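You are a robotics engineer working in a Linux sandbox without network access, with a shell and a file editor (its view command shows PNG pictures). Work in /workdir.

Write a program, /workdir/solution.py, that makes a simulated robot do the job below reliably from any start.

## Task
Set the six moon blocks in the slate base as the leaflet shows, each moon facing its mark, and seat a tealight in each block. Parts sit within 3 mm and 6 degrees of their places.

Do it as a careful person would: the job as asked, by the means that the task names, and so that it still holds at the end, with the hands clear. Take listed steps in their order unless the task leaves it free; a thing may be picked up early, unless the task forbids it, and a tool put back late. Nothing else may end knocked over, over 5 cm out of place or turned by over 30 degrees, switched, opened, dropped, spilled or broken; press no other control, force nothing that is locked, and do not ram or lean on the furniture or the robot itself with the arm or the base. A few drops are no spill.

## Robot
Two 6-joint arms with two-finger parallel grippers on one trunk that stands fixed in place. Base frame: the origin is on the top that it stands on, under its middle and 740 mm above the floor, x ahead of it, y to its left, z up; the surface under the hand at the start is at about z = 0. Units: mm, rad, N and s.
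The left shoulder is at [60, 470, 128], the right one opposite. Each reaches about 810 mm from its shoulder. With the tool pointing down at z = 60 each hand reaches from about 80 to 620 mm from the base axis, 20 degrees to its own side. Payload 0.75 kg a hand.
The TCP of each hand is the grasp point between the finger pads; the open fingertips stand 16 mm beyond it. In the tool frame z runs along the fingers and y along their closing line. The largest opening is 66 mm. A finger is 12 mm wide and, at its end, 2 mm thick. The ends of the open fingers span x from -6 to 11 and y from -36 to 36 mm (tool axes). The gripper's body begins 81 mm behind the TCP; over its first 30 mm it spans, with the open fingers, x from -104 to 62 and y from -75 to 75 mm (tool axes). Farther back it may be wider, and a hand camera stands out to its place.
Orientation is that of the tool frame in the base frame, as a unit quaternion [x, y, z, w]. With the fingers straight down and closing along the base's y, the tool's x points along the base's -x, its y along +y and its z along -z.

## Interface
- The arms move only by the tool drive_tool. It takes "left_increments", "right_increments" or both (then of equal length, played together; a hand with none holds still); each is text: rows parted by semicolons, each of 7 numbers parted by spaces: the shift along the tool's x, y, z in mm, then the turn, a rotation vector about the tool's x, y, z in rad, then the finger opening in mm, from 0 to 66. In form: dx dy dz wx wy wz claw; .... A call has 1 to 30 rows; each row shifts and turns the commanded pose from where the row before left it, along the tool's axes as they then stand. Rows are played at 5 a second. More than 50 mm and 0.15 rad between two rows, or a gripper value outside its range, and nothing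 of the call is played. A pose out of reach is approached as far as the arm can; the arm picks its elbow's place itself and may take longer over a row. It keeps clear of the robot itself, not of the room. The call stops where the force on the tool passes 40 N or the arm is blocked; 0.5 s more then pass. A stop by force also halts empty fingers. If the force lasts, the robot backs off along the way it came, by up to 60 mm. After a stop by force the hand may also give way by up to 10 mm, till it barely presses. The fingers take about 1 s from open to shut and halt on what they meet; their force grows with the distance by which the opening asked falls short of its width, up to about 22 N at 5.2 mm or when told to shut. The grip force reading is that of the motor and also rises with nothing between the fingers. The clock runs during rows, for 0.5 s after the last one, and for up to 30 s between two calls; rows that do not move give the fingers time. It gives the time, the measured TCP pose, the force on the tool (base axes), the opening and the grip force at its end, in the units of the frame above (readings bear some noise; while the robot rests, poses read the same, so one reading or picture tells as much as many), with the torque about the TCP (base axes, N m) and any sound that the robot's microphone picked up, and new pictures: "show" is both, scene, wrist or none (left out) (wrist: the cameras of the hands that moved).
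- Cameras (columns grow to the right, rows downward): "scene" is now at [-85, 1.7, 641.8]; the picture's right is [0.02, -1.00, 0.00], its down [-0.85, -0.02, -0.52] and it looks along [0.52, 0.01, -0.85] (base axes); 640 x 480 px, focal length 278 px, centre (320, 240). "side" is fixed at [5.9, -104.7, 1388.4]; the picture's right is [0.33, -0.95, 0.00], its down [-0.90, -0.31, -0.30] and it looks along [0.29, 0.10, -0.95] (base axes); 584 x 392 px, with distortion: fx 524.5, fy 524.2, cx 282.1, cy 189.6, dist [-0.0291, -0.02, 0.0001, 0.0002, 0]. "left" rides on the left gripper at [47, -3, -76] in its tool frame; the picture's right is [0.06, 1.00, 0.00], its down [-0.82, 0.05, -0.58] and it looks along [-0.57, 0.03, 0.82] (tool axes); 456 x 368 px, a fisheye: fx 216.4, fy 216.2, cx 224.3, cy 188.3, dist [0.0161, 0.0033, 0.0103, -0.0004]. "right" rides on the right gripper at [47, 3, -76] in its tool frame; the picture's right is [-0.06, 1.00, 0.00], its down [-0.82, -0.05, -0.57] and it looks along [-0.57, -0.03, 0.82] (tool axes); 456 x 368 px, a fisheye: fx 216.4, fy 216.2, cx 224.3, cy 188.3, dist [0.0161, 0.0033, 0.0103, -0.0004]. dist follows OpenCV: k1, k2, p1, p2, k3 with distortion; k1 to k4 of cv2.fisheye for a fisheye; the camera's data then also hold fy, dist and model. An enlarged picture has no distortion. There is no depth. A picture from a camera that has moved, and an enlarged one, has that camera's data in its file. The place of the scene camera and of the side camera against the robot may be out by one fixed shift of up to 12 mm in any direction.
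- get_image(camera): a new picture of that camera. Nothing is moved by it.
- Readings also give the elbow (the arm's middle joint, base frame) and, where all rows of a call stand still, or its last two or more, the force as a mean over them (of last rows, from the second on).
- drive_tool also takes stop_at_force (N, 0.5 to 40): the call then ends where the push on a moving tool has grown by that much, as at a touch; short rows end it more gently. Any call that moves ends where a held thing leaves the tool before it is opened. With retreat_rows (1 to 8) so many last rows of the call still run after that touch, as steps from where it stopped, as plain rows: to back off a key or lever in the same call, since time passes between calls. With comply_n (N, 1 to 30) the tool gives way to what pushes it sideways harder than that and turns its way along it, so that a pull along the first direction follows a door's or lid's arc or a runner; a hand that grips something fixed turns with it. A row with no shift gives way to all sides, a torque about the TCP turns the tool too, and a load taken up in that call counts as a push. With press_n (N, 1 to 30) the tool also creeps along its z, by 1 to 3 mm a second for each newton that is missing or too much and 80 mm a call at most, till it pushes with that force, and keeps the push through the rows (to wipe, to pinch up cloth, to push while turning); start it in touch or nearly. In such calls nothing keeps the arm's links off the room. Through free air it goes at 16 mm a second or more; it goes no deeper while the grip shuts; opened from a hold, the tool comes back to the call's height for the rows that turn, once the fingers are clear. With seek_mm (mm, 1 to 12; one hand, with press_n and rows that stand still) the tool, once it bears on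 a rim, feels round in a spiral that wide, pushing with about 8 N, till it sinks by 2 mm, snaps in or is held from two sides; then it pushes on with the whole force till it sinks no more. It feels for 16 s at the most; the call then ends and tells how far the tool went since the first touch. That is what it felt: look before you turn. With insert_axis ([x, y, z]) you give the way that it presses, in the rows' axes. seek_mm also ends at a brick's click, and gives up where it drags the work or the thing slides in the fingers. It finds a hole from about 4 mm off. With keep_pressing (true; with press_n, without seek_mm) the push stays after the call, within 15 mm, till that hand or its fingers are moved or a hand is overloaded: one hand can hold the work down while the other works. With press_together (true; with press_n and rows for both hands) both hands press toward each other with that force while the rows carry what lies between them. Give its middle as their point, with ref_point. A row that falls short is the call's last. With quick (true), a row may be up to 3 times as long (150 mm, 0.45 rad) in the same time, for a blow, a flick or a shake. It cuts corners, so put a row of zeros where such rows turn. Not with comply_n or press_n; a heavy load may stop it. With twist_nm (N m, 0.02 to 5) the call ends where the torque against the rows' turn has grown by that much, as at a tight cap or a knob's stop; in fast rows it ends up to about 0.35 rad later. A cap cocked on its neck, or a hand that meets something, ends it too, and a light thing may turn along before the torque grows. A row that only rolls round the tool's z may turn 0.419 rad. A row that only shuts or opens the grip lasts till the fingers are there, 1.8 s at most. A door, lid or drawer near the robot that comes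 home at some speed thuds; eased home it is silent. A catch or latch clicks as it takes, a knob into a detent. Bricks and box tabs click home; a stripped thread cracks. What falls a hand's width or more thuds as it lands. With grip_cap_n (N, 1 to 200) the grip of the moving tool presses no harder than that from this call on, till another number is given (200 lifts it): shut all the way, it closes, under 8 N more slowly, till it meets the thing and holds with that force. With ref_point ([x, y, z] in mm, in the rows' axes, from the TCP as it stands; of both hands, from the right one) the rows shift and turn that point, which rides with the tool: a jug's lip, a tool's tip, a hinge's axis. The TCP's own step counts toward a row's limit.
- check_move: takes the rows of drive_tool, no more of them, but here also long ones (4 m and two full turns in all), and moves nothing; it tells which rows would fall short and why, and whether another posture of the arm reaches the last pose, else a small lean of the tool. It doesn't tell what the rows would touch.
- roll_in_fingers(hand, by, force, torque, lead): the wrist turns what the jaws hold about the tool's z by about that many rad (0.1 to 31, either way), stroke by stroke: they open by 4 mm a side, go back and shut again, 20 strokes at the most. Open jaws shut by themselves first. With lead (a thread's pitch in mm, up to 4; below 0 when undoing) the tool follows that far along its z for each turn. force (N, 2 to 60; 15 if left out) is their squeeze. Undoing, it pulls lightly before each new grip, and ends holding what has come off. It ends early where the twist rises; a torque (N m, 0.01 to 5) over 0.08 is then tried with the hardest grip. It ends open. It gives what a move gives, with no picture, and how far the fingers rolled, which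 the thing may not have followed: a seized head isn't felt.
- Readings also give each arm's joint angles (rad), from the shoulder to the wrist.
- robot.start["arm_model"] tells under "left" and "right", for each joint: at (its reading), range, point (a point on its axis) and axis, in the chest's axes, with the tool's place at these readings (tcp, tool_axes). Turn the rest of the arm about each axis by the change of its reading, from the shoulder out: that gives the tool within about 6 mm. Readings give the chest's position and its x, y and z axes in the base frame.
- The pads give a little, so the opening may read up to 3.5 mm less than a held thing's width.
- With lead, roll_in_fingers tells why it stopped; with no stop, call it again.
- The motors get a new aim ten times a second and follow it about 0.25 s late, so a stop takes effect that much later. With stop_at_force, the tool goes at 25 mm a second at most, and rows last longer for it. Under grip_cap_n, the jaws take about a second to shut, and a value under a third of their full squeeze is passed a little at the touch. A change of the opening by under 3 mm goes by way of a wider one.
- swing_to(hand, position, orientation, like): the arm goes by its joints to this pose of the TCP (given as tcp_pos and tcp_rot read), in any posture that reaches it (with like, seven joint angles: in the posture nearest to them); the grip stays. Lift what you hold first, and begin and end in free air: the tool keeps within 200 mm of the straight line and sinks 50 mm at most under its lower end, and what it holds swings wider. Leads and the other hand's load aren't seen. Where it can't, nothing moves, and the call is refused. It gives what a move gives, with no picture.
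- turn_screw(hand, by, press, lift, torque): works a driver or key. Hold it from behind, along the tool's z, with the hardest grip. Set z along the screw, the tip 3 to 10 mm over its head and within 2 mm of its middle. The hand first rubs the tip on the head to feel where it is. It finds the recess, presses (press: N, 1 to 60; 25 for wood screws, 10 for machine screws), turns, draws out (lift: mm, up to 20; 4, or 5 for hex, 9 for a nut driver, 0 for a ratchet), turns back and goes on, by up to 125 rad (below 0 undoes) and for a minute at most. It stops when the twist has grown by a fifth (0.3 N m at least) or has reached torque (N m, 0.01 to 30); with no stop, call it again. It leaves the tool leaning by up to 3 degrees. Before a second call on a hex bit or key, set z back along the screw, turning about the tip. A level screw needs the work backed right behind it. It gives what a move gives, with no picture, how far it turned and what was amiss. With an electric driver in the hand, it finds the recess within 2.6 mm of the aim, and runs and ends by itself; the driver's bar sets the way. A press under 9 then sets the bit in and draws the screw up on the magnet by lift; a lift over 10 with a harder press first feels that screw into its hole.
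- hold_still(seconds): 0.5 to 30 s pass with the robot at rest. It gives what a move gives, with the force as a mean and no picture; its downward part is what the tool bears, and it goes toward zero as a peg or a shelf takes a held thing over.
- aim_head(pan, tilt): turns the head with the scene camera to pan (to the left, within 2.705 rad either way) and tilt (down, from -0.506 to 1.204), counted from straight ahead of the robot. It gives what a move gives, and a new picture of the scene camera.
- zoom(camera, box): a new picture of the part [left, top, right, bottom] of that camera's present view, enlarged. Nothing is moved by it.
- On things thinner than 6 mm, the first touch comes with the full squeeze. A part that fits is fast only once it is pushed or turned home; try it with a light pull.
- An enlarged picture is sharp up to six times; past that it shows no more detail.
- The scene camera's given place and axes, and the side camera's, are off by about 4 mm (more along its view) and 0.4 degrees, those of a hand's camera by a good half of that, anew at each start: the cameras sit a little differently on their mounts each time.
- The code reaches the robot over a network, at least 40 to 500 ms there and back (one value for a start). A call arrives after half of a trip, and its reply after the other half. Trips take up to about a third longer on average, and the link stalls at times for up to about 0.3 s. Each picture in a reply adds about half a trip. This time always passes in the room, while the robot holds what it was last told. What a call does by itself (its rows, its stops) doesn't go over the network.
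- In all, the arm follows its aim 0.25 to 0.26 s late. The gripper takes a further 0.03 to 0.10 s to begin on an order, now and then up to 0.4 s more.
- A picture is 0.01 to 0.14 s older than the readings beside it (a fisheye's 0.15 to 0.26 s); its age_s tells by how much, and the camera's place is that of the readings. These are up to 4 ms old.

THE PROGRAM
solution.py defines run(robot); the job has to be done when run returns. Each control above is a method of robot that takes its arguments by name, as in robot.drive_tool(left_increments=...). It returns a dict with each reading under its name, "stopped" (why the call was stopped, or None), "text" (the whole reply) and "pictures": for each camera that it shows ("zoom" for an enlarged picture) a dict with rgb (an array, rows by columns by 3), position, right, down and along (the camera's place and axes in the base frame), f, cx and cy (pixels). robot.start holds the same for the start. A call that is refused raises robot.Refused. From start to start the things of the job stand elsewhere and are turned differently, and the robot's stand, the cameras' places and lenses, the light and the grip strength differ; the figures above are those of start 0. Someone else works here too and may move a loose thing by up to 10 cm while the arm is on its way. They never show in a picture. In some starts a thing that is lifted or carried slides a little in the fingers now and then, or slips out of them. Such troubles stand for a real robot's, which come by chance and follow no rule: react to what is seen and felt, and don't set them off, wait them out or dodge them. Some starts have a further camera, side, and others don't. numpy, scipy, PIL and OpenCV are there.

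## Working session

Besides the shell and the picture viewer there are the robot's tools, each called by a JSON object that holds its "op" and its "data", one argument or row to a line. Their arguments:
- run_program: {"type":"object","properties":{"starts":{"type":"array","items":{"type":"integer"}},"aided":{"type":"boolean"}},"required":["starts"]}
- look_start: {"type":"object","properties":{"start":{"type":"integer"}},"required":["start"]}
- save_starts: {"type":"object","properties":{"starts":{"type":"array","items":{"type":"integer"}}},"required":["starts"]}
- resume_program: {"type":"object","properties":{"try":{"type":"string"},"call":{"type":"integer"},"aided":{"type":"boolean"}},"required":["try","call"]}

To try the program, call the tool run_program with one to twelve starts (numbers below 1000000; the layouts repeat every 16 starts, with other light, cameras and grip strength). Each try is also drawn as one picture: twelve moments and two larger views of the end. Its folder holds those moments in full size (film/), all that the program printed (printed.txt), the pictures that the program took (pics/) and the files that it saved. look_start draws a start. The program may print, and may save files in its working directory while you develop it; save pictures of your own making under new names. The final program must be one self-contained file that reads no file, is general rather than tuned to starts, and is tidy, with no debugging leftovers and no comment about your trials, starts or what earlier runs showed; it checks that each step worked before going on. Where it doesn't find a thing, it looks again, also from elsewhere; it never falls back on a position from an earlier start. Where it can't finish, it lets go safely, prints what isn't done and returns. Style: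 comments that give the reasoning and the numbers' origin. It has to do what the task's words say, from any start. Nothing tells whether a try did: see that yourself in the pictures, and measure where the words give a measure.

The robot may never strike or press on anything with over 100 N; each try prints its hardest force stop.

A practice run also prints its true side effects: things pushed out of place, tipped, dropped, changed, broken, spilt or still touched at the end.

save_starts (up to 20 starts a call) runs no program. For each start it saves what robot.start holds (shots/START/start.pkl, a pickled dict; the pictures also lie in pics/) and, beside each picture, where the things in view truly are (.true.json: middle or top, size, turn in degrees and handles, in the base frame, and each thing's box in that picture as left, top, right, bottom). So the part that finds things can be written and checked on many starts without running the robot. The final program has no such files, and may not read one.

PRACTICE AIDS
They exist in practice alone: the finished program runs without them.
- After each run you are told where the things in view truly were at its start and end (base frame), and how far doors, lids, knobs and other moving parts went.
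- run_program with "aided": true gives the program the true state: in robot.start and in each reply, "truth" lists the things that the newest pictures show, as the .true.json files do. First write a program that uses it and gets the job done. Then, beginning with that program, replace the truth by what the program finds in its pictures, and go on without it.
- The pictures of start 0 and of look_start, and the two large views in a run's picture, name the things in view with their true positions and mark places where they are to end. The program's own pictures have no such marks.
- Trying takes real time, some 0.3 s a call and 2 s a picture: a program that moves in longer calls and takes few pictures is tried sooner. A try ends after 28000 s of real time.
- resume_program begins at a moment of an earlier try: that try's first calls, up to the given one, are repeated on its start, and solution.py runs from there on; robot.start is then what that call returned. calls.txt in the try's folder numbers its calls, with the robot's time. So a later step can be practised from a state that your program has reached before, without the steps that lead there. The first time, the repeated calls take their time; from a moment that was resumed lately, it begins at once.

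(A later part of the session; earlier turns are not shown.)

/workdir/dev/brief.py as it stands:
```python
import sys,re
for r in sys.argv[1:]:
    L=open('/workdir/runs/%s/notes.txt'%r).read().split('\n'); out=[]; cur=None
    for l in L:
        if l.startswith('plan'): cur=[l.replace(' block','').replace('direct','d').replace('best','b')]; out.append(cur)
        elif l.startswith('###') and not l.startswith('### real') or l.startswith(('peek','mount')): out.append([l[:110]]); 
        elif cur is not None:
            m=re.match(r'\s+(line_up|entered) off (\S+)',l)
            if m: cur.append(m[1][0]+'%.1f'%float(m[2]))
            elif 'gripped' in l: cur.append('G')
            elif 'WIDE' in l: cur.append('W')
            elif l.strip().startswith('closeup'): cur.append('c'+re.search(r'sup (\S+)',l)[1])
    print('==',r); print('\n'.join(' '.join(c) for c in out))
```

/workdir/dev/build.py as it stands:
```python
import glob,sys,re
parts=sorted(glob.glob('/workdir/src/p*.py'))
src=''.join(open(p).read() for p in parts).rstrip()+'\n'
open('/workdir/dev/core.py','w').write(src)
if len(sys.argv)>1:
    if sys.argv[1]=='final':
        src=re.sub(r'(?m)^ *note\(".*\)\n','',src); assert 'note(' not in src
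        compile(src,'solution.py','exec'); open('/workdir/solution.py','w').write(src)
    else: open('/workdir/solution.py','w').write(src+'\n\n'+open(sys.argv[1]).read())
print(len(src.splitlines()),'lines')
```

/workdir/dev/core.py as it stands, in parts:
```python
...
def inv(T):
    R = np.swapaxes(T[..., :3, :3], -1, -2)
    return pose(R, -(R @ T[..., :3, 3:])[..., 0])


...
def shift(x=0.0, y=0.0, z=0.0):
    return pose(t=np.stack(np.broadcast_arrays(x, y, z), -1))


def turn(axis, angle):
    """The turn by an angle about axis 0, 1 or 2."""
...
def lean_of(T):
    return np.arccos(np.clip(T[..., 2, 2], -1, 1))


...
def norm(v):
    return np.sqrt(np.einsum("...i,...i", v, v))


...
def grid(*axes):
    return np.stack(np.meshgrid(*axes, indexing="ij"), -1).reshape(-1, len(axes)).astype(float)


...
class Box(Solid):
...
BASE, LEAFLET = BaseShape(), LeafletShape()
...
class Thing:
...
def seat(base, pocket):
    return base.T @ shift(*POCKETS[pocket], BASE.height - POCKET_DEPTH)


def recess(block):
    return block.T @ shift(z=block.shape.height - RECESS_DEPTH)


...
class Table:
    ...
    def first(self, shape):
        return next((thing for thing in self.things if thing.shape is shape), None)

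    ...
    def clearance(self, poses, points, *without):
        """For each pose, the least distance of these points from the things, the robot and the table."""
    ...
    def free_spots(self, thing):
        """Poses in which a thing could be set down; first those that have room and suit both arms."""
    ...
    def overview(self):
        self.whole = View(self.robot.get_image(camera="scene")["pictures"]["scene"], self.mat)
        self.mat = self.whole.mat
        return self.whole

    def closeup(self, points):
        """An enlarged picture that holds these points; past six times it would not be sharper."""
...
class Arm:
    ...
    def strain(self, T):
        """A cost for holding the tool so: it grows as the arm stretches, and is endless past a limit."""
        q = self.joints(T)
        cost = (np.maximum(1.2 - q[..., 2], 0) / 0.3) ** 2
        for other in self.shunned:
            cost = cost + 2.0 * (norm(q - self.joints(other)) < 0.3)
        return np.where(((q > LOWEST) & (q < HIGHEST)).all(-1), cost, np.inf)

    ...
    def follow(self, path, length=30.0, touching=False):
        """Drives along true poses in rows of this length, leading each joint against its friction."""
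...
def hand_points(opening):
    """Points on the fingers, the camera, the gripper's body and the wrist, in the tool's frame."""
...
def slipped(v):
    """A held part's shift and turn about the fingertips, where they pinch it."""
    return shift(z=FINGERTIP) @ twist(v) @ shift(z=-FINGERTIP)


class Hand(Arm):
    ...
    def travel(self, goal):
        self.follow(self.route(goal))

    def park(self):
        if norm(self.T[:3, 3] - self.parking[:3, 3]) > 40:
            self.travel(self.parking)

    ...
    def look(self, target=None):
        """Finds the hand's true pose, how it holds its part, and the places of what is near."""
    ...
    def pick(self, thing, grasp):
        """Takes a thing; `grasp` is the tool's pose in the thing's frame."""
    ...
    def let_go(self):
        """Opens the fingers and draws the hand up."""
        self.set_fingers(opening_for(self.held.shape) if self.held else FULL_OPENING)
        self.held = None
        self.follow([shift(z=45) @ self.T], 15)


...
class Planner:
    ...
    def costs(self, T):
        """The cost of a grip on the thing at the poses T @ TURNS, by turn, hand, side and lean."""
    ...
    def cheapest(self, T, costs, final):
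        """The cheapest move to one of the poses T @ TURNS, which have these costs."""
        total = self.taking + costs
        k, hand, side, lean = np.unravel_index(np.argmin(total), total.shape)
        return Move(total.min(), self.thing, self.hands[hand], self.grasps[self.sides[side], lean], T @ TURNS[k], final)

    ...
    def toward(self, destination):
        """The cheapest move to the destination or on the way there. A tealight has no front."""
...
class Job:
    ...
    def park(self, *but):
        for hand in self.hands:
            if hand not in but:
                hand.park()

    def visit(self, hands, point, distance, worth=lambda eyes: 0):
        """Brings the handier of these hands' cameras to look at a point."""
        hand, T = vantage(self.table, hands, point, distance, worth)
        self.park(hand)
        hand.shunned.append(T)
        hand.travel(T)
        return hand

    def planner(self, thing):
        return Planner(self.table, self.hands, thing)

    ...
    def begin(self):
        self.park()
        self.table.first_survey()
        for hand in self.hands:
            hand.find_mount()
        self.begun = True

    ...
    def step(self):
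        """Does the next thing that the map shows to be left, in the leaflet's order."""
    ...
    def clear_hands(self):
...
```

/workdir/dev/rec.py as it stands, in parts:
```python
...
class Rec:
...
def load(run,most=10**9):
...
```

```bash
cd /workdir; sed -n 1,60p runs/017_start22/notes.txt | cut -c1-220; python3 dev/brief.py 017_start25 017_start30 017_start31 017_start17 017_start19 | grep -v '^peek\|^mount' | cut -c1-150
```

```text
-- call 0 t 0.0 missing ['slate base', 'thin crescent block', 'wide crescent block', 'half moon block', 'gibbous moon block', 'nearly full moon block', 'full moon block', 'tealight', 'tealight', 'tealight', 'tealight', '
apart {'costs': array([[ 0.2 ,  0.16,  0.13, -0.97, -0.6 ,  0.18],
       [ 0.19, -0.41, -1.  , -0.57,  0.21,  0.23],
       [-0.98, -0.73,  0.07,  0.17,  0.19,  0.21],
       [-0.52, -1.  , -0.48,  0.21,  0.25,  0.39],
       [ 0.28,  0.17,  0.18, -0.52, -0.99, -0.62],
       [ 0.19,  0.19,  0.18,  0.18, -0.6 , -1.  ]])}
apart {'costs': array([[ 0.2 ,  0.16,  0.13, -0.97, -0.59,  0.17],
       [ 0.19, -0.41, -1.  , -0.55,  0.21,  0.23],
       [-0.97, -0.73,  0.08,  0.17,  0.19,  0.21],
       [-0.52, -1.  , -0.48,  0.21,  0.24,  0.38],
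       [ 0.27,  0.17,  0.18, -0.52, -0.99, -0.62],
       [ 0.19,  0.19,  0.18,  0.18, -0.59, -1.  ]])}
mount {'x': array([-1.57, -3.86,  1.45])}
mount {'x': array([-3.41, -2.05, -0.17])}
  L1 t33.4 l at [245. 302. 162.] dT [  3.5 -11.5  -0.7   2.   -1.8  -3.2] sup 407/418   
-- call 21 t 33.4 missing []
  L2 t37.5 l at [267. 167. 161.] dT [-1.   0.4  2.9 -0.1 -0.3 -0.1] sup 646/685   
-- call 23 t 37.5 missing []
  L3 t47.4 r at [ 269. -183.  161.] dT [10.6 -0.6 -1.3 -2.5  1.   2.6] sup 580/616   
-- call 26 t 47.4 missing []
  L4 t51.9 r at [256. -29. 160.] dT [ 2.4  2.9  1.3  0.1 -0.2  0.1] sup 634/656   
-- call 28 t 51.9 missing []
  L5 t58.5 r at [ 278. -270.   95.] dT [ 3.7 -0.7 -0.4 -0.  -0.4 -0.1] sup 199/205 tgt 1.00 [-0.2 -0.1 -0. ]  
peek {'moon': array([ 1.  , -0.76, -0.97,  0.  ])}
-- call 31 t 58.5 missing []
plan thin crescent block [ 194. -264.]  6.5 right via [ 150. -140.] tilt 0
  L6 t66.3 r at [ 194. -267.   91.] dT [ 1.  -0.5  0.9 -0.1 -0.2 -0. ] sup 362/391 tgt 0.99 [ 0.1  0.1 -0. ]  
  L7 t69.9 r at [ 194. -264.   70.] dT [ 0.   0.1  0.1  0.  -0.   0. ] sup 316/343 tgt 0.98 [-0.  -0.1 -0. ]  
     line_up off 0.47 [-0.01 -0.18 32.29] [-0.19  0.05  0.09] sag [-2.0, -0.0, -6.0, 2.0, 2.0, -1.0] F [0.3, 0.3, 3.2]
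    gripped w 51.1 grip err [ 1.11 -0.66 -0.86  0.01 -0.08  0.42]
  L8 t78.9 r at [ 154. -140.   61.] dT [-0.6  0.3  0.1  0.  -0.2 -0.1] sup 324/336  held 1.00 [ 0.1 -0.2  0.1 -0.  -0.3 -0.2] tru-tcp [ -2.  -8. -13.]
   closeup thin crescent block [ 150. -141.   23.] sup 0.96 [ 0.05 -0.21] -0.0
-- call 47 t 94.1 missing []
plan thin crescent block [ 150. -141.]  1.5 left final tilt 23
  L9 t104.6 l at [ 136. -137.   79.] dT [-1.7  2.7  3.  -0.1  0.2  0. ] sup 169/171 tgt 0.98 [-0.2  0.  -0. ]  
  L10 t107.6 l at [ 146. -134.   64.] dT [ 0.1 -0.3  0.1 -0.1  0.2  0. ] sup 178/182 tgt 0.98 [-0.1 -0.  -0. ]  
     line_up off 1.07 [-2.27  0.54 27.24] [0.14 0.07 0.11] sag [2.0, -13.0, -9.0, -14.0, 8.0, 8.0] F [0.9, -5.6, 1.5]
    gripped w 51.4 grip err [ 2.83 -1.88  4.03  0.38  0.18 -0.09]
  L11 t120.3 l at [335. 223.  91.] dT [ 5.3  1.7 -0.3 -0.1  0.7 -0.3] sup 327/346 tgt 1.00 [-0.1  0.  -0.1] held 0.89 [-0.2 -0.  -0.2 -0.1  0.9 -0.3] tru-tcp [ -4.  -5. -20.]
  L12 t124.0 l at [335. 215.  71.] dT [-0.2 -0.3  0.1 -0.1 -0.1 -0. ] sup 167/229 tgt 0.93 [-0. -0.  0.] held 0.21 [ 6.  -1.9  0.9 -0.8  1.8 -0.5] tru-tcp [ -3.  13. -36.]
  L13 t124.0 l WIDE at [335. 215.  71.] dT [-0.2 -0.3  0.1 -0.1 -0.1 -0. ] sup 170/234 tgt 0.89 [-0. -0.  0.] held 0.31 [ 15.9  -0.9   2.1  -0.3 -24.3  -0.1] tru-tcp [ -3.  13. -36.]
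### the thin crescent block has slipped in the fingers
-- call 59 t 124.0 missing []
  L14 t144.5 l at [230. 104. 187.] dT [-0.3 -0.5  0.1  0.1 -0.   0. ] sup 635/701   
-- call 67 t 144.5 missing ['thin crescent block']
  L15 t149.4 l at [227. 315. 215.] dT [ 0.3 -0.2 -0.5  0.1 -0.1 -0.1] sup 396/429   
-- call 69 t 149.4 missing ['thin crescent block']
  L16 t157.0 r at [ 201. -335.  188.] dT [ 0.2 -0.9 -0.8 -0.3  0.1  0. ] sup 334/366   
-- call 72 t 157.0 missing ['thin crescent block']
  L17 t163.9 l at [208. 453. 213.] dT [-1.   0.3 -0.8 -0.1  0.3  0.1] sup 130/130   
-- call 75 t 163.9 missing ['thin crescent block']
  L18 t169.7 r at [ 201. -446.  208.] dT [ 1.3 -0.7 -1.7  0.4  0.4 -0.1] sup 105/108   
-- call 78 t 169.7 missing ['thin crescent block']
  L19 t174.7 r at [ 111. -152.  159.] dT [-0.3 -0.7  0.4 -0.  -0.2  0.1] sup 287/315   
-- call 80 t 174.7 missing ['thin crescent block']
  L20 t184.5 l at [ 93. 342. 214.] dT [ 0.5 -0.7 -0.9 -0.  -0.  -0. ] sup 374/399   
-- call 83 t 184.5 missing ['thin crescent block']
  L21 t193.4 r at [  86. -343.  209.] dT [0.3 0.  0.3 0.1 0.1 0.2] sup 209/227   
-- call 86 t 193.4 missing ['thin crescent block']
== 017_start25
### the thin crescent block is no longer where it was
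plan thin crescent [ 131. -103.]  1.1 left final tilt 16 l1.5 G l0.8 e0.6 c1.0
plan wide crescent [301. 356.]  0.7 left final tilt 16 l0.7 G l0.8 e0.3 c1.0
plan half moon [ 280. -400.]  0.0 right final tilt 0 l1.2 G l2.1 l1.7 l1.8 l2.2 l2.9 e0.4 c1.0
plan gibbous moon [110. 259.]  5.1 left via [210. -40.] tilt 8 l1.5 G c1.0
plan gibbous moon [212. -41.]  0.0 right final tilt 0 l1.2 G l0.8 e1.7 c0.99
plan nearly full moon [ 445. -402.]  0.0 right final tilt 0 l1.3 G l2.4 l0.6 e1.4 c1.0
plan full moon [442. 249.]  5.1 left via [210. -40.] tilt 8 l1.4 G c1.0
plan full moon [211. -42.]  0.0 right final tilt 0 l1.0 G l1.9 l2.1 l1.7 l1.1 e-0.2 c1.0
plan tealight [226. 157.]  0.1 left final tilt 8 l0.5 G l1.2 e-0.3 c1.0
plan tealight [203. 253.]  0.7 left final tilt 16 l1.5 G l2.9 l1.3 e0.5 c1.0
plan tealight [  37. -204.]  0.0 right final tilt 0 l0.9 G l1.5 e0.1 c1.0
plan tealight [123.  18.]  0.0 right final tilt 0 l0.9 G l0.6 e-0.1 c1.0
plan tealight [ 132. -203.]  0.0 right final tilt 0 l2.2 l1.4 G l0.4 e-0.2 c1.0
plan tealight [232.  93.]  0.6 right final tilt 16 l1.9 l1.2 G l1.1 e0.8 c1.0
### All six blocks are set, each with its tealight.
== 017_start30
plan thin crescent [ 226. -455.]  1.5 right final tilt 23 l0.6 G l1.5 e0.8 c1.0
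plan wide crescent [235. 381.]  0.1 left final tilt 8 l1.1 G l1.5 e0.3 c1.0
plan half moon [  47. -119.]  0.6 right final tilt 16 l1.9 l1.5 G l0.8 e1.3 c1.0
plan gibbous moon [400. 268.]  2.0 left final tilt 30 l1.4 G
### the left arm fell short: stopped in row 9 (left hand): the held thing left the tool; the commanded pose is
plan gibbous moon [416. 225.]  2.1 left final tilt 30 l0.8 G l0.9 e0.2 c1.0
plan nearly full moon [ 483. -223.]  0.0 right final tilt 0 l0.7 G l2.8 l1.0 e0.3 c1.0
plan full moon [139. 128.]  2.5 right final tilt 16 l0.8 G l1.1 e0.2 c1.0
plan tealight [322. 202.]  0.0 left final tilt 0 l1.4 G l0.2 e-0.8 c1.0
plan tealight [386. 167.]  0.1 left final tilt 8 l0.8 G l0.5 e-0.1 c1.0
plan tealight [ 268. -334.]  0.0 right final tilt 0 l0.5 G l1.3 e0.9 c1.0
plan tealight [ 115. -262.]  0.0 right final tilt 0 l1.8 l1.2 G l0.5 e-0.3 c1.0
plan tealight [177.  33.]  0.0 right final tilt 0 l0.3 G l0.7 e-1.2 c1.0
plan tealight [ 207. -212.]  0.0 right final tilt 0 l1.6 G l0.6 e0.4 c1.0
### All six blocks are set, each with its tealight.
== 017_start31
plan thin crescent [ 92. -87.]  2.8 left final tilt 8 l0.8 G l1.6 e4.3 e0.6 c1.0
plan wide crescent [331. 432.]  0.1 left final tilt 0 l2.0 l1.3 G l2.5 l0.7 e0.5 c1.0
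plan half moon [ 459. -263.]  0.5 right final tilt 16 W c0.01
### the half moon block is no longer where it was
plan half moon [ 451. -181.]  0.8 right final tilt 16 l0.9 G l3.7 l0.2 e0.7 c1.0
plan gibbous moon [117.  65.]  1.2 right final tilt 0 l2.2 l2.9 l2.6 l1.8 l0.2 G l1.1 e1.8 c1.0
plan nearly full moon [ 181. -319.]  0.0 right final tilt 0 l2.3 l0.6 G l2.5 l1.5 e0.1 c1.0
plan full moon [512. 279.]  5.4 left via [150. -80.] tilt 16 l0.9 G c0.99
plan full moon [149. -81.]  0.0 right final tilt 0 l0.7 G l1.8 l1.6 e6.7 e6.4 e0.0 c1.0
plan tealight [233. 225.]  0.0 left final tilt 0 l0.9 G l2.8 l1.7 l0.5 e0.2 c1.0
plan tealight [266. 102.]  0.1 left final tilt 8 l1.5 G l0.3 e0.5 c1.0
plan tealight [211.   7.]  0.5 left final tilt 16 l1.4 G l0.7 e1.6 c1.0
plan tealight [479. -86.]  0.6 right final tilt 8 l1.7 l0.8 G l0.4 e0.6 c1.0
plan tealight [ 214. -176.]  0.0 right final tilt 0 l3.1 l1.8 l0.4 G l1.3 e-0.6 c1.0
plan tealight [ 303. -368.]  0.0 right final tilt 0 l2.3 l0.8 G l1.0 e-1.0 c1.0
### All six blocks are set, each with its tealight.
== 017_start17
plan thin crescent [ 222. -359.]  5.1 right via [210.   0.] tilt 0 l0.3 G c1.0
plan thin crescent [210.  -0.]  0.1 left final tilt 0 l0.8 G l1.6 l1.6 l1.5 e-0.0 c1.0
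plan wide crescent [196. 364.]  2.7 left final tilt 23 l2.1 l0.5 G l1.3 e0.6 c1.0
plan half moon [ 111. -235.]  0.8 right final tilt 16 l0.6 G l3.5 l0.1 e1.2 c0.94
plan gibbous moon [169. 268.]  0.8 left final tilt 16 l1.1 G l1.3 e0.2 c0.98
plan nearly full moon [ 462. -200.]  0.0 right final tilt 0 l1.1 G l1.0 e0.1 c1.0
plan full moon [460. 222.]  5.0 left via [210.   0.] tilt 0 l1.1 G c1.0
plan full moon [210.  -1.]  0.0 right final tilt 0 l1.6 G l3.1 l1.5 e0.1 c0.99
plan tealight [178.  89.]  0.0 left final tilt 0 l0.5 G l0.4 e0.2 c1.0
plan tealight [290. 271.]  0.0 left final tilt 0 l1.4 G l0.7 e-0.5 c1.0
plan tealight [453. 106.]  0.1 left final tilt 8 l1.1 G l0.6 e1.8 c1.0
plan tealight [ 318. -357.]  0.1 right final tilt 8 l1.2 G l1.3 e0.5 c1.0
plan tealight [173. -81.]  0.0 right final tilt 0 l1.4 G l2.2 l1.3 e1.3 c1.0
plan tealight [ 245. -156.]  0.0 right final tilt 0 l1.2 G l2.0 l1.5 e-0.4 c1.0
### All six blocks are set, each with its tealight.
== 017_start19
plan thin crescent [116. -38.]  0.1 left final tilt 0 l1.8 l1.6 G l1.8 l0.6 e1.6 c1.0
plan wide crescent [544. 327.]  0.4 left final tilt 16 l0.8 G l0.7 e6.9 e0.4 c1.0
plan half moon [ 336. -185.]  5.0 right via [150. -20.] tilt 0 l3.6 l2.5 l1.6 G c1.0
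plan half moon [151. -16.]  0.0 left final tilt 0 l3.1 l1.7 l0.3 G l2.0 l0.6 e0.4 c1.0
plan gibbous moon [498. 409.]  0.4 left final tilt 16 l1.5 G l0.7 e2.1 e1.0 c0.96
plan nearly full moon [477. -74.]  4.3 left final tilt 36 l9.1 l7.0 l1.6 l0.7 G l3.2 l1.0 e1.6 c0.98
plan full moon [197. 400.]  3.4 left final tilt 36 l1.0 G l1.2 e1.1 c1.0
plan tealight [114. 206.]  0.0 left final tilt 0 l0.9 G l0.3 e1.4 c1.0
plan tealight [208. 176.]  0.0 left final tilt 0 l1.6 l0.3 G l1.6 e0.2 c1.0
plan tealight [485. 186.]  0.0 left final tilt 0 l2.3 l1.1 G l1.3 e1.7 c1.0
plan tealight [480.  85.]  1.3 left final tilt 8 l1.9 l1.3 G l3.2 l0.5 e2.6 e-0.1 c1.0
plan tealight [284. 358.]  1.2 left final tilt 23 l0.7 G l0.8 e3.3 e-1.1 c1.0
plan tealight [223.  57.]  0.2 right final tilt 8 l0.6 G l0.1 e1.9 c1.0
### All six blocks are set, each with its tealight.
```

```bash
cd /workdir; export OMP_NUM_THREADS=1; cat > /tmp/c.py <<'EOF'
import sys; sys.path.insert(0,'/workdir/dev')
from rec import *
run,lo,hi,name=sys.argv[1],int(sys.argv[2]),int(sys.argv[3]),sys.argv[4]
L=load(run,hi)
for i,(n,a,o) in enumerate(L):
    if i<lo: continue
    h='left' if 'left_increments' in a else 'right' if 'right_increments' in a else None
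    tr=[(t['centre'],t['yaw'],t['tilt']) for t in o.get('truth',[]) if name in t['name']]
    print(i,n,a.get('camera',''),*( (h,len(a[h+'_increments'].split(';')),o['clock'],o[h+'_tcp_pos'],'w',o[h+'_width'],o[h+'_grasp_force'],o[h+'_contact_force'],o['stopped'],[l for l in o['text'].split('\n') if 'sound' in l or 'heard' in l or 'thud' in l]) if h else ()),tr)
EOF
python3 /tmp/c.py 017_start22 52 68 'thin cr'; python3 /tmp/c.py 017_start30 95 125 gibbous | head -30; python3 - <<'EOF'
import cv2,numpy as np
I=[cv2.resize(cv2.imread('/workdir/runs/017_start22/look%03d.jpg'%k),(600,540)) for k in (11,12,14)]
cv2.imwrite('/tmp/m.png',np.hstack(I))
EOF
```

```text
52 zoom left [([153.0, -138.0, 23.0], 15.0, 0)]
53 drive_tool  left 10 111.3 [159.7, -130.3, 40.5] w 66.0 0.2 [0.4, -2.7, 2.6] None [] [([153.0, -138.0, 23.0], 15.0, 0)]
54 drive_tool  left 6 113.3 [159.3, -130.0, 39.9] w 66.0 0.1 [0.6, -2.5, 2.2] None [] [([153.0, -138.0, 23.0], 15.0, 0)]
55 drive_tool  left 4 115.1 [158.9, -130.4, 39.6] w 51.4 26.7 [0.2, 6.9, 2.7] None [] [([155.0, -137.0, 23.0], 15.0, 0)]
56 drive_tool  left 22 120.3 [341.7, 227.9, 90.8] w 51.4 25.9 [1.2, -1.0, 2.3] None [] [([338.0, 223.0, 71.0], -90.0, 2)]
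57 zoom left [([338.0, 223.0, 71.0], -90.0, 2)]
58 drive_tool  left 8 124.0 [336.6, 221.6, 72.4] w 7.8 26.9 [0.5, -8.7, 9.4] None [] [([334.0, 235.0, 36.0], -90.0, 12)]
59 zoom left [([334.0, 235.0, 36.0], -90.0, 12)]
60 drive_tool  left 4 128.9 [340.4, 233.6, 65.6] w 65.6 0.1 [0.3, -0.8, 0.9] None [] [([335.0, 240.0, 40.0], -90.0, 27)]
61 drive_tool  left 8 131.3 [345.3, 245.9, 103.7] w 65.7 0.2 [0.8, 0.4, -3.8] None [] [([335.0, 229.0, 35.0], -89.0, 10)]
62 drive_tool  left 29 137.9 [274.3, 475.2, 299.3] w 65.7 0.2 [0.6, -1.2, -3.9] None [] [([335.0, 229.0, 35.0], -89.0, 10)]
63 get_image scene [([335.0, 229.0, 35.0], -89.0, 10)]
64 zoom scene [([335.0, 229.0, 35.0], -89.0, 10)]
65 zoom scene [([335.0, 229.0, 35.0], -89.0, 10)]
66 drive_tool  left 18 144.5 [240.1, 108.9, 186.8] w 65.7 0.0 [-2.6, 7.8, -2.5] None [] [([335.0, 229.0, 35.0], -89.0, 10)]
67 zoom left [([335.0, 229.0, 35.0], -89.0, 10)]
95 drive_tool  left 11 205.7 [397.6, 273.0, 53.6] w 66.2 0.1 [0.0, -1.1, 3.3] None [] [([400.0, 269.0, 32.0], -14.0, 0)]
96 drive_tool  left 4 207.5 [397.9, 274.1, 53.0] w 51.5 21.7 [0.2, -1.6, 4.6] None [] [([401.0, 270.0, 32.0], -14.0, 0)]
97 drive_tool  left 20 210.0 [434.1, 135.6, 90.4] w 0.1 10.8 [7.1, -6.2, -0.3] stopped in row 9 (left hand): the held thing left the tool; the commanded pose is now the measured one [] [([417.0, 227.0, 32.0], -26.0, 0)]
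98 drive_tool  left 4 212.4 [432.9, 136.8, 90.0] w 65.6 0.1 [6.3, -6.0, -0.9] None [] [([417.0, 227.0, 32.0], -26.0, 0)]
99 drive_tool  left 8 214.8 [433.9, 138.2, 137.6] w 65.6 0.0 [0.0, -0.8, -5.3] None [] [([417.0, 227.0, 32.0], -26.0, 0)]
100 drive_tool  left 19 219.4 [270.0, 471.5, 302.0] w 65.6 0.1 [0.4, -1.5, -5.4] None [] [([417.0, 227.0, 32.0], -26.0, 0)]
101 get_image scene [([417.0, 227.0, 32.0], -26.0, 0)]
102 zoom scene [([417.0, 227.0, 32.0], -26.0, 0)]
103 zoom scene [([417.0, 227.0, 32.0], -26.0, 0)]
104 drive_tool  left 17 226.1 [388.3, 347.3, 201.8] w 65.6 0.0 [1.2, -0.1, 3.4] None [] [([417.0, 227.0, 32.0], -26.0, 0)]
105 drive_tool  left 16 230.1 [399.6, 217.7, 106.0] w 65.6 0.1 [1.5, -0.6, 2.9] None [] [([417.0, 227.0, 32.0], -26.0, 0)]
106 zoom left [([417.0, 227.0, 32.0], -26.0, 0)]
107 drive_tool  left 8 233.3 [408.7, 232.7, 84.4] w 65.6 0.1 [0.6, -1.5, 2.5] None [] [([417.0, 227.0, 32.0], -26.0, 0)]
108 zoom left [([417.0, 227.0, 32.0], -26.0, 0)]
109 drive_tool  left 11 237.2 [408.5, 233.7, 52.0] w 65.6 0.1 [1.4, -1.1, 3.9] None [] [([417.0, 227.0, 32.0], -26.0, 0)]
110 drive_tool  left 4 239.3 [409.7, 234.2, 51.5] w 51.4 21.7 [1.3, -0.7, 5.1] None [] [([418.0, 227.0, 32.0], -27.0, 0)]
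111 drive_tool  left 24 245.0 [412.1, 43.8, 107.7] w 51.4 21.7 [-6.1, 7.6, -1.8] None [] [([418.0, 33.0, 85.0], 135.0, 55)]
112 drive_tool  left 23 250.4 [315.1, -98.1, 133.4] w 51.4 21.4 [0.9, -1.8, 1.9] None [] [([315.0, -112.0, 110.0], -90.0, 2)]
113 zoom left [([315.0, -112.0, 110.0], -90.0, 2)]
114 drive_tool  left 11 254.7 [315.1, -97.0, 80.1] w 51.4 21.8 [0.8, -1.8, 2.7] None [] [([315.0, -109.0, 56.0], -89.0, 0)]
115 zoom left [([315.0, -109.0, 56.0], -89.0, 0)]
116 drive_tool  left 8 258.5 [315.4, -96.3, 64.1] w 51.4 22.1 [-1.3, 0.7, 1.7] None [] [([315.0, -109.0, 40.0], -89.0, 0)]
117 zoom left [([315.0, -109.0, 40.0], -89.0, 0)]
118 drive_tool  left 4 261.9 [315.4, -96.6, 64.0] w 66.1 0.0 [0.4, 0.3, -0.1] None [] [([315.0, -109.0, 40.0], -89.0, 0)]
119 drive_tool  left 8 264.3 [316.2, -96.1, 103.2] w 66.1 0.0 [1.1, -0.5, -4.4] None [] [([315.0, -109.0, 40.0], -89.0, 0)]
120 drive_tool  left 28 270.8 [267.9, 467.3, 305.0] w 66.1 0.0 [5.4, -0.9, 3.3] None [] [([315.0, -109.0, 40.0], -89.0, 0)]
121 get_image scene [([315.0, -109.0, 40.0], -89.0, 0)]
122 zoom scene [([315.0, -109.0, 40.0], -89.0, 0)]
123 zoom scene [([315.0, -109.0, 40.0], -89.0, 0)]
124 drive_tool  right 19 277.4 [507.6, -295.8, 96.3] w 66.1 0.0 [-7.7, -2.4, -0.3] None [] [([315.0, -109.0, 40.0], -89.0, 0)]
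```

View /tmp/m.png

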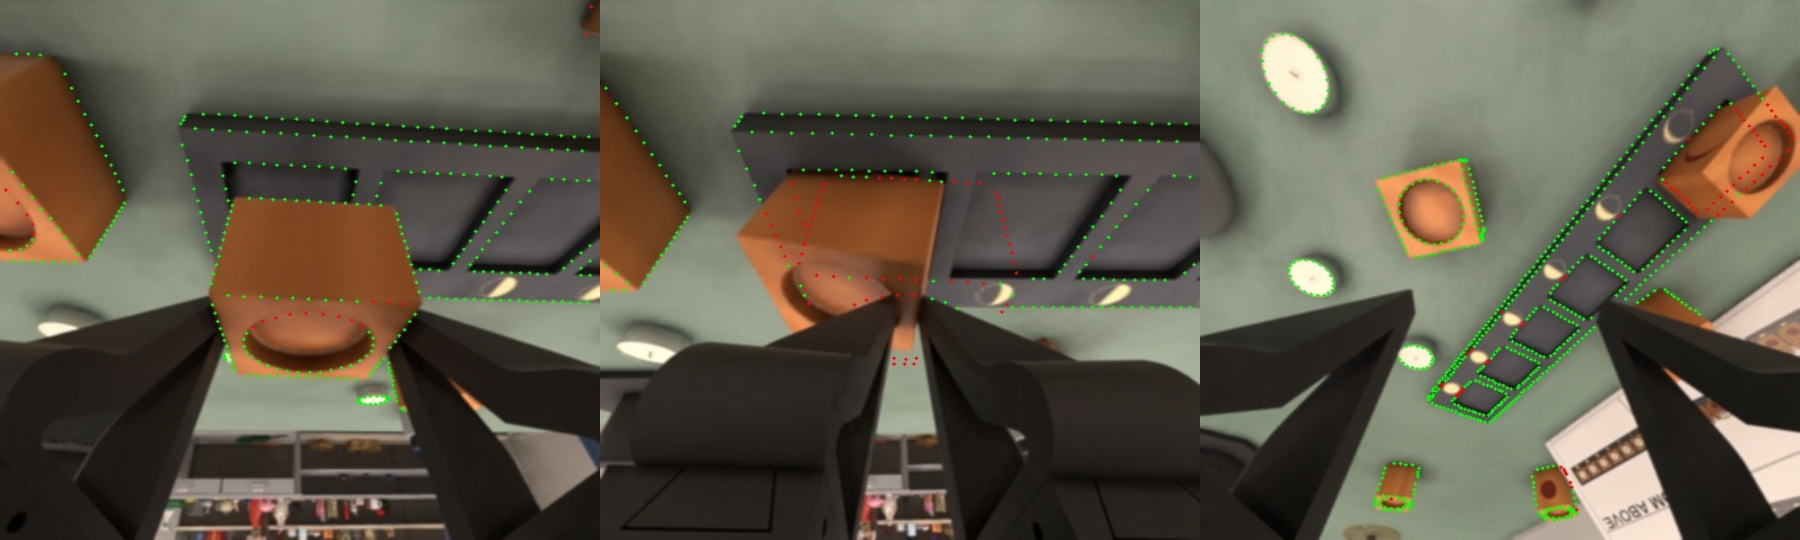

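```bash
cd /workdir; cat > dev/x_drop.py <<'EOF'
import sys, time, traceback, pickle; sys.path.insert(0,'/workdir/dev')
from rec import Rec
note=lambda *a:None
def run(robot):
    rb=Rec(robot); job=Job(rb); tb=job.table; job.begin()
    while [h for h in job.hands if len(h.lessons)<2]: job.step()
    base=tb.first(BASE); seed=int(abs(base.T[0,3]*7+base.T[1,3])); rng=np.random.default_rng(seed); out=[]
    bx=[t for t in rb.start['truth'] if 'base' in t['name']][0]['centre']; off=base.middle-bx
    def drop(thing,dest,lean):
        mv=job.planner(thing).toward(dest)
        if not mv.final:
            p=job.planner(thing); mv=p.cheapest(dest,p.costs(dest),True)
        if not np.isfinite(mv.cost): return print('skip',thing.shape.name)
        h=mv.hand; job.park(h); h.pick(thing,mv.grasp)
        T=mv.end@inv(h.grip)
        if lean:
            opts=[shift(z=12)@T@slipped([0,0,0,0,s*lean,0]) for s in(1,-1)]
            opts=[o for o in opts if np.isfinite(h.strain(o))]
            for o in opts:
                while tb.clearance(o[None],hand_points(66),thing)<12: o[2,3]+=5
            if opts: T=min(opts,key=lambda o:o[2,3])
        h.travel(shift(z=15)@T); h.follow([T],10); where=(h.T@h.grip)
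        h.let_go(); h.park(); tb.things.remove(thing)
        tb.overview(); tr=rb.log[-1][2]['truth']
        c=[t for t in tr if t['name'].split()[-1] in thing.shape.name and ('tea' in t['name'] or t['name'].startswith(thing.shape.name[:-6]))]
        c=[t for t in c if all(norm(np.array(t['centre'])+off-x.middle)>12 for x in tb.things+done)]
        if not c: return print('not in view',thing.shape.name)
        t=min(c,key=lambda t:norm(np.array(t['centre'])+off-where[:3,3])); mid=np.array(t['centre'])+off
        print(thing.shape.name,'dropped from',where[:3,3].round(0),'lean %.0f'%np.degrees(lean_of(where)),'->',t['centre'],t['yaw'],t['tilt'])
        n=len(rb.log)-1; tb.closeup(mid+grid([-30,30],[-30,30],[-30,30]))
        rec=dict(n=n,shape=thing.shape.name,truth=t,mid=mid,things=[(x.shape.name,x.T.copy()) for x in tb.things],correction=tb.correction,mat=tb.mat)
        ghost=Thing(thing.shape,shift(*mid-thing.shape.middle)); done.append(ghost)
        size=norm(thing.shape.corners-thing.shape.middle).max()*1.6
        tb.fixtures.append((Box(size,size,size),shift(*mid-[0,0,size/2])))
        try:
            hd=job.visit(job.hands,mid,170); hd.look(); rec.update(hn=len(rb.log)-1,hT=hd.T,mount=hd.mount,hmat=hd.mat,width=hd.width)
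            hd.shunned=[]
        except Trouble as e: print(e)
        out.append(rec); pickle.dump(out,open('drops.pkl','wb'))
    done=[]; tb.discover=lambda *a,**k:[]
    blocks=sorted(tb.blocks,key=lambda b:b.shape.phase); tea=list(tb.tealights)
    def rnd(lo,hi):
        a=rng.uniform(0,6.28); r=rng.uniform(lo,hi); return shift(r*np.cos(a),r*np.sin(a),rng.uniform(14,30))
    jobs=[]
    if MODE(seed)=='A':
        jobs+=[(b,lambda k=k:rnd(3,40)@seat(base,k)@turn(2,rng.normal(0,.15)),0.9*(k in(2,5))) for k,b in enumerate(blocks) if k!=4 and k!=1]
        jobs+=[(t,lambda k=k:rnd(5,30)@recess(blocks[1+3*k]),0) for k,t in enumerate(tea[:2])]
        jobs+=[(t,lambda k=k:rnd(10,45)@seat(base,1+3*k),0) for k,t in enumerate(tea[2:4])]
        jobs+=[(t,lambda t=t:shift(z=60)@tb.free_spots(t)[0],1.1) for k,t in enumerate(tea[4:])]
    else:
        near=lambda b:min([t for t in tea if t in tb.things],key=lambda t:norm(t.middle-b.middle))
        jobs+=[(lambda b=b:near(b),lambda b=b,k=k:rnd(*[(3,15),(22,34)][k%2])@recess(b),0) for k,b in enumerate(blocks)]
    for thing,dest,lean in jobs:
        try: drop(thing() if callable(thing) else thing,dest(),lean)
        except (Trouble,rb.Refused) as e:
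            print('trouble',e)
            with contextlib.suppress(Trouble): job.clear_hands()
        except Exception: print(traceback.format_exc()[-600:]); return
MODE=lambda seed:'A' if seed%5<3 else 'B'
EOF
python3 dev/build.py dev/x_drop.py
```

```text
1683 lines
```

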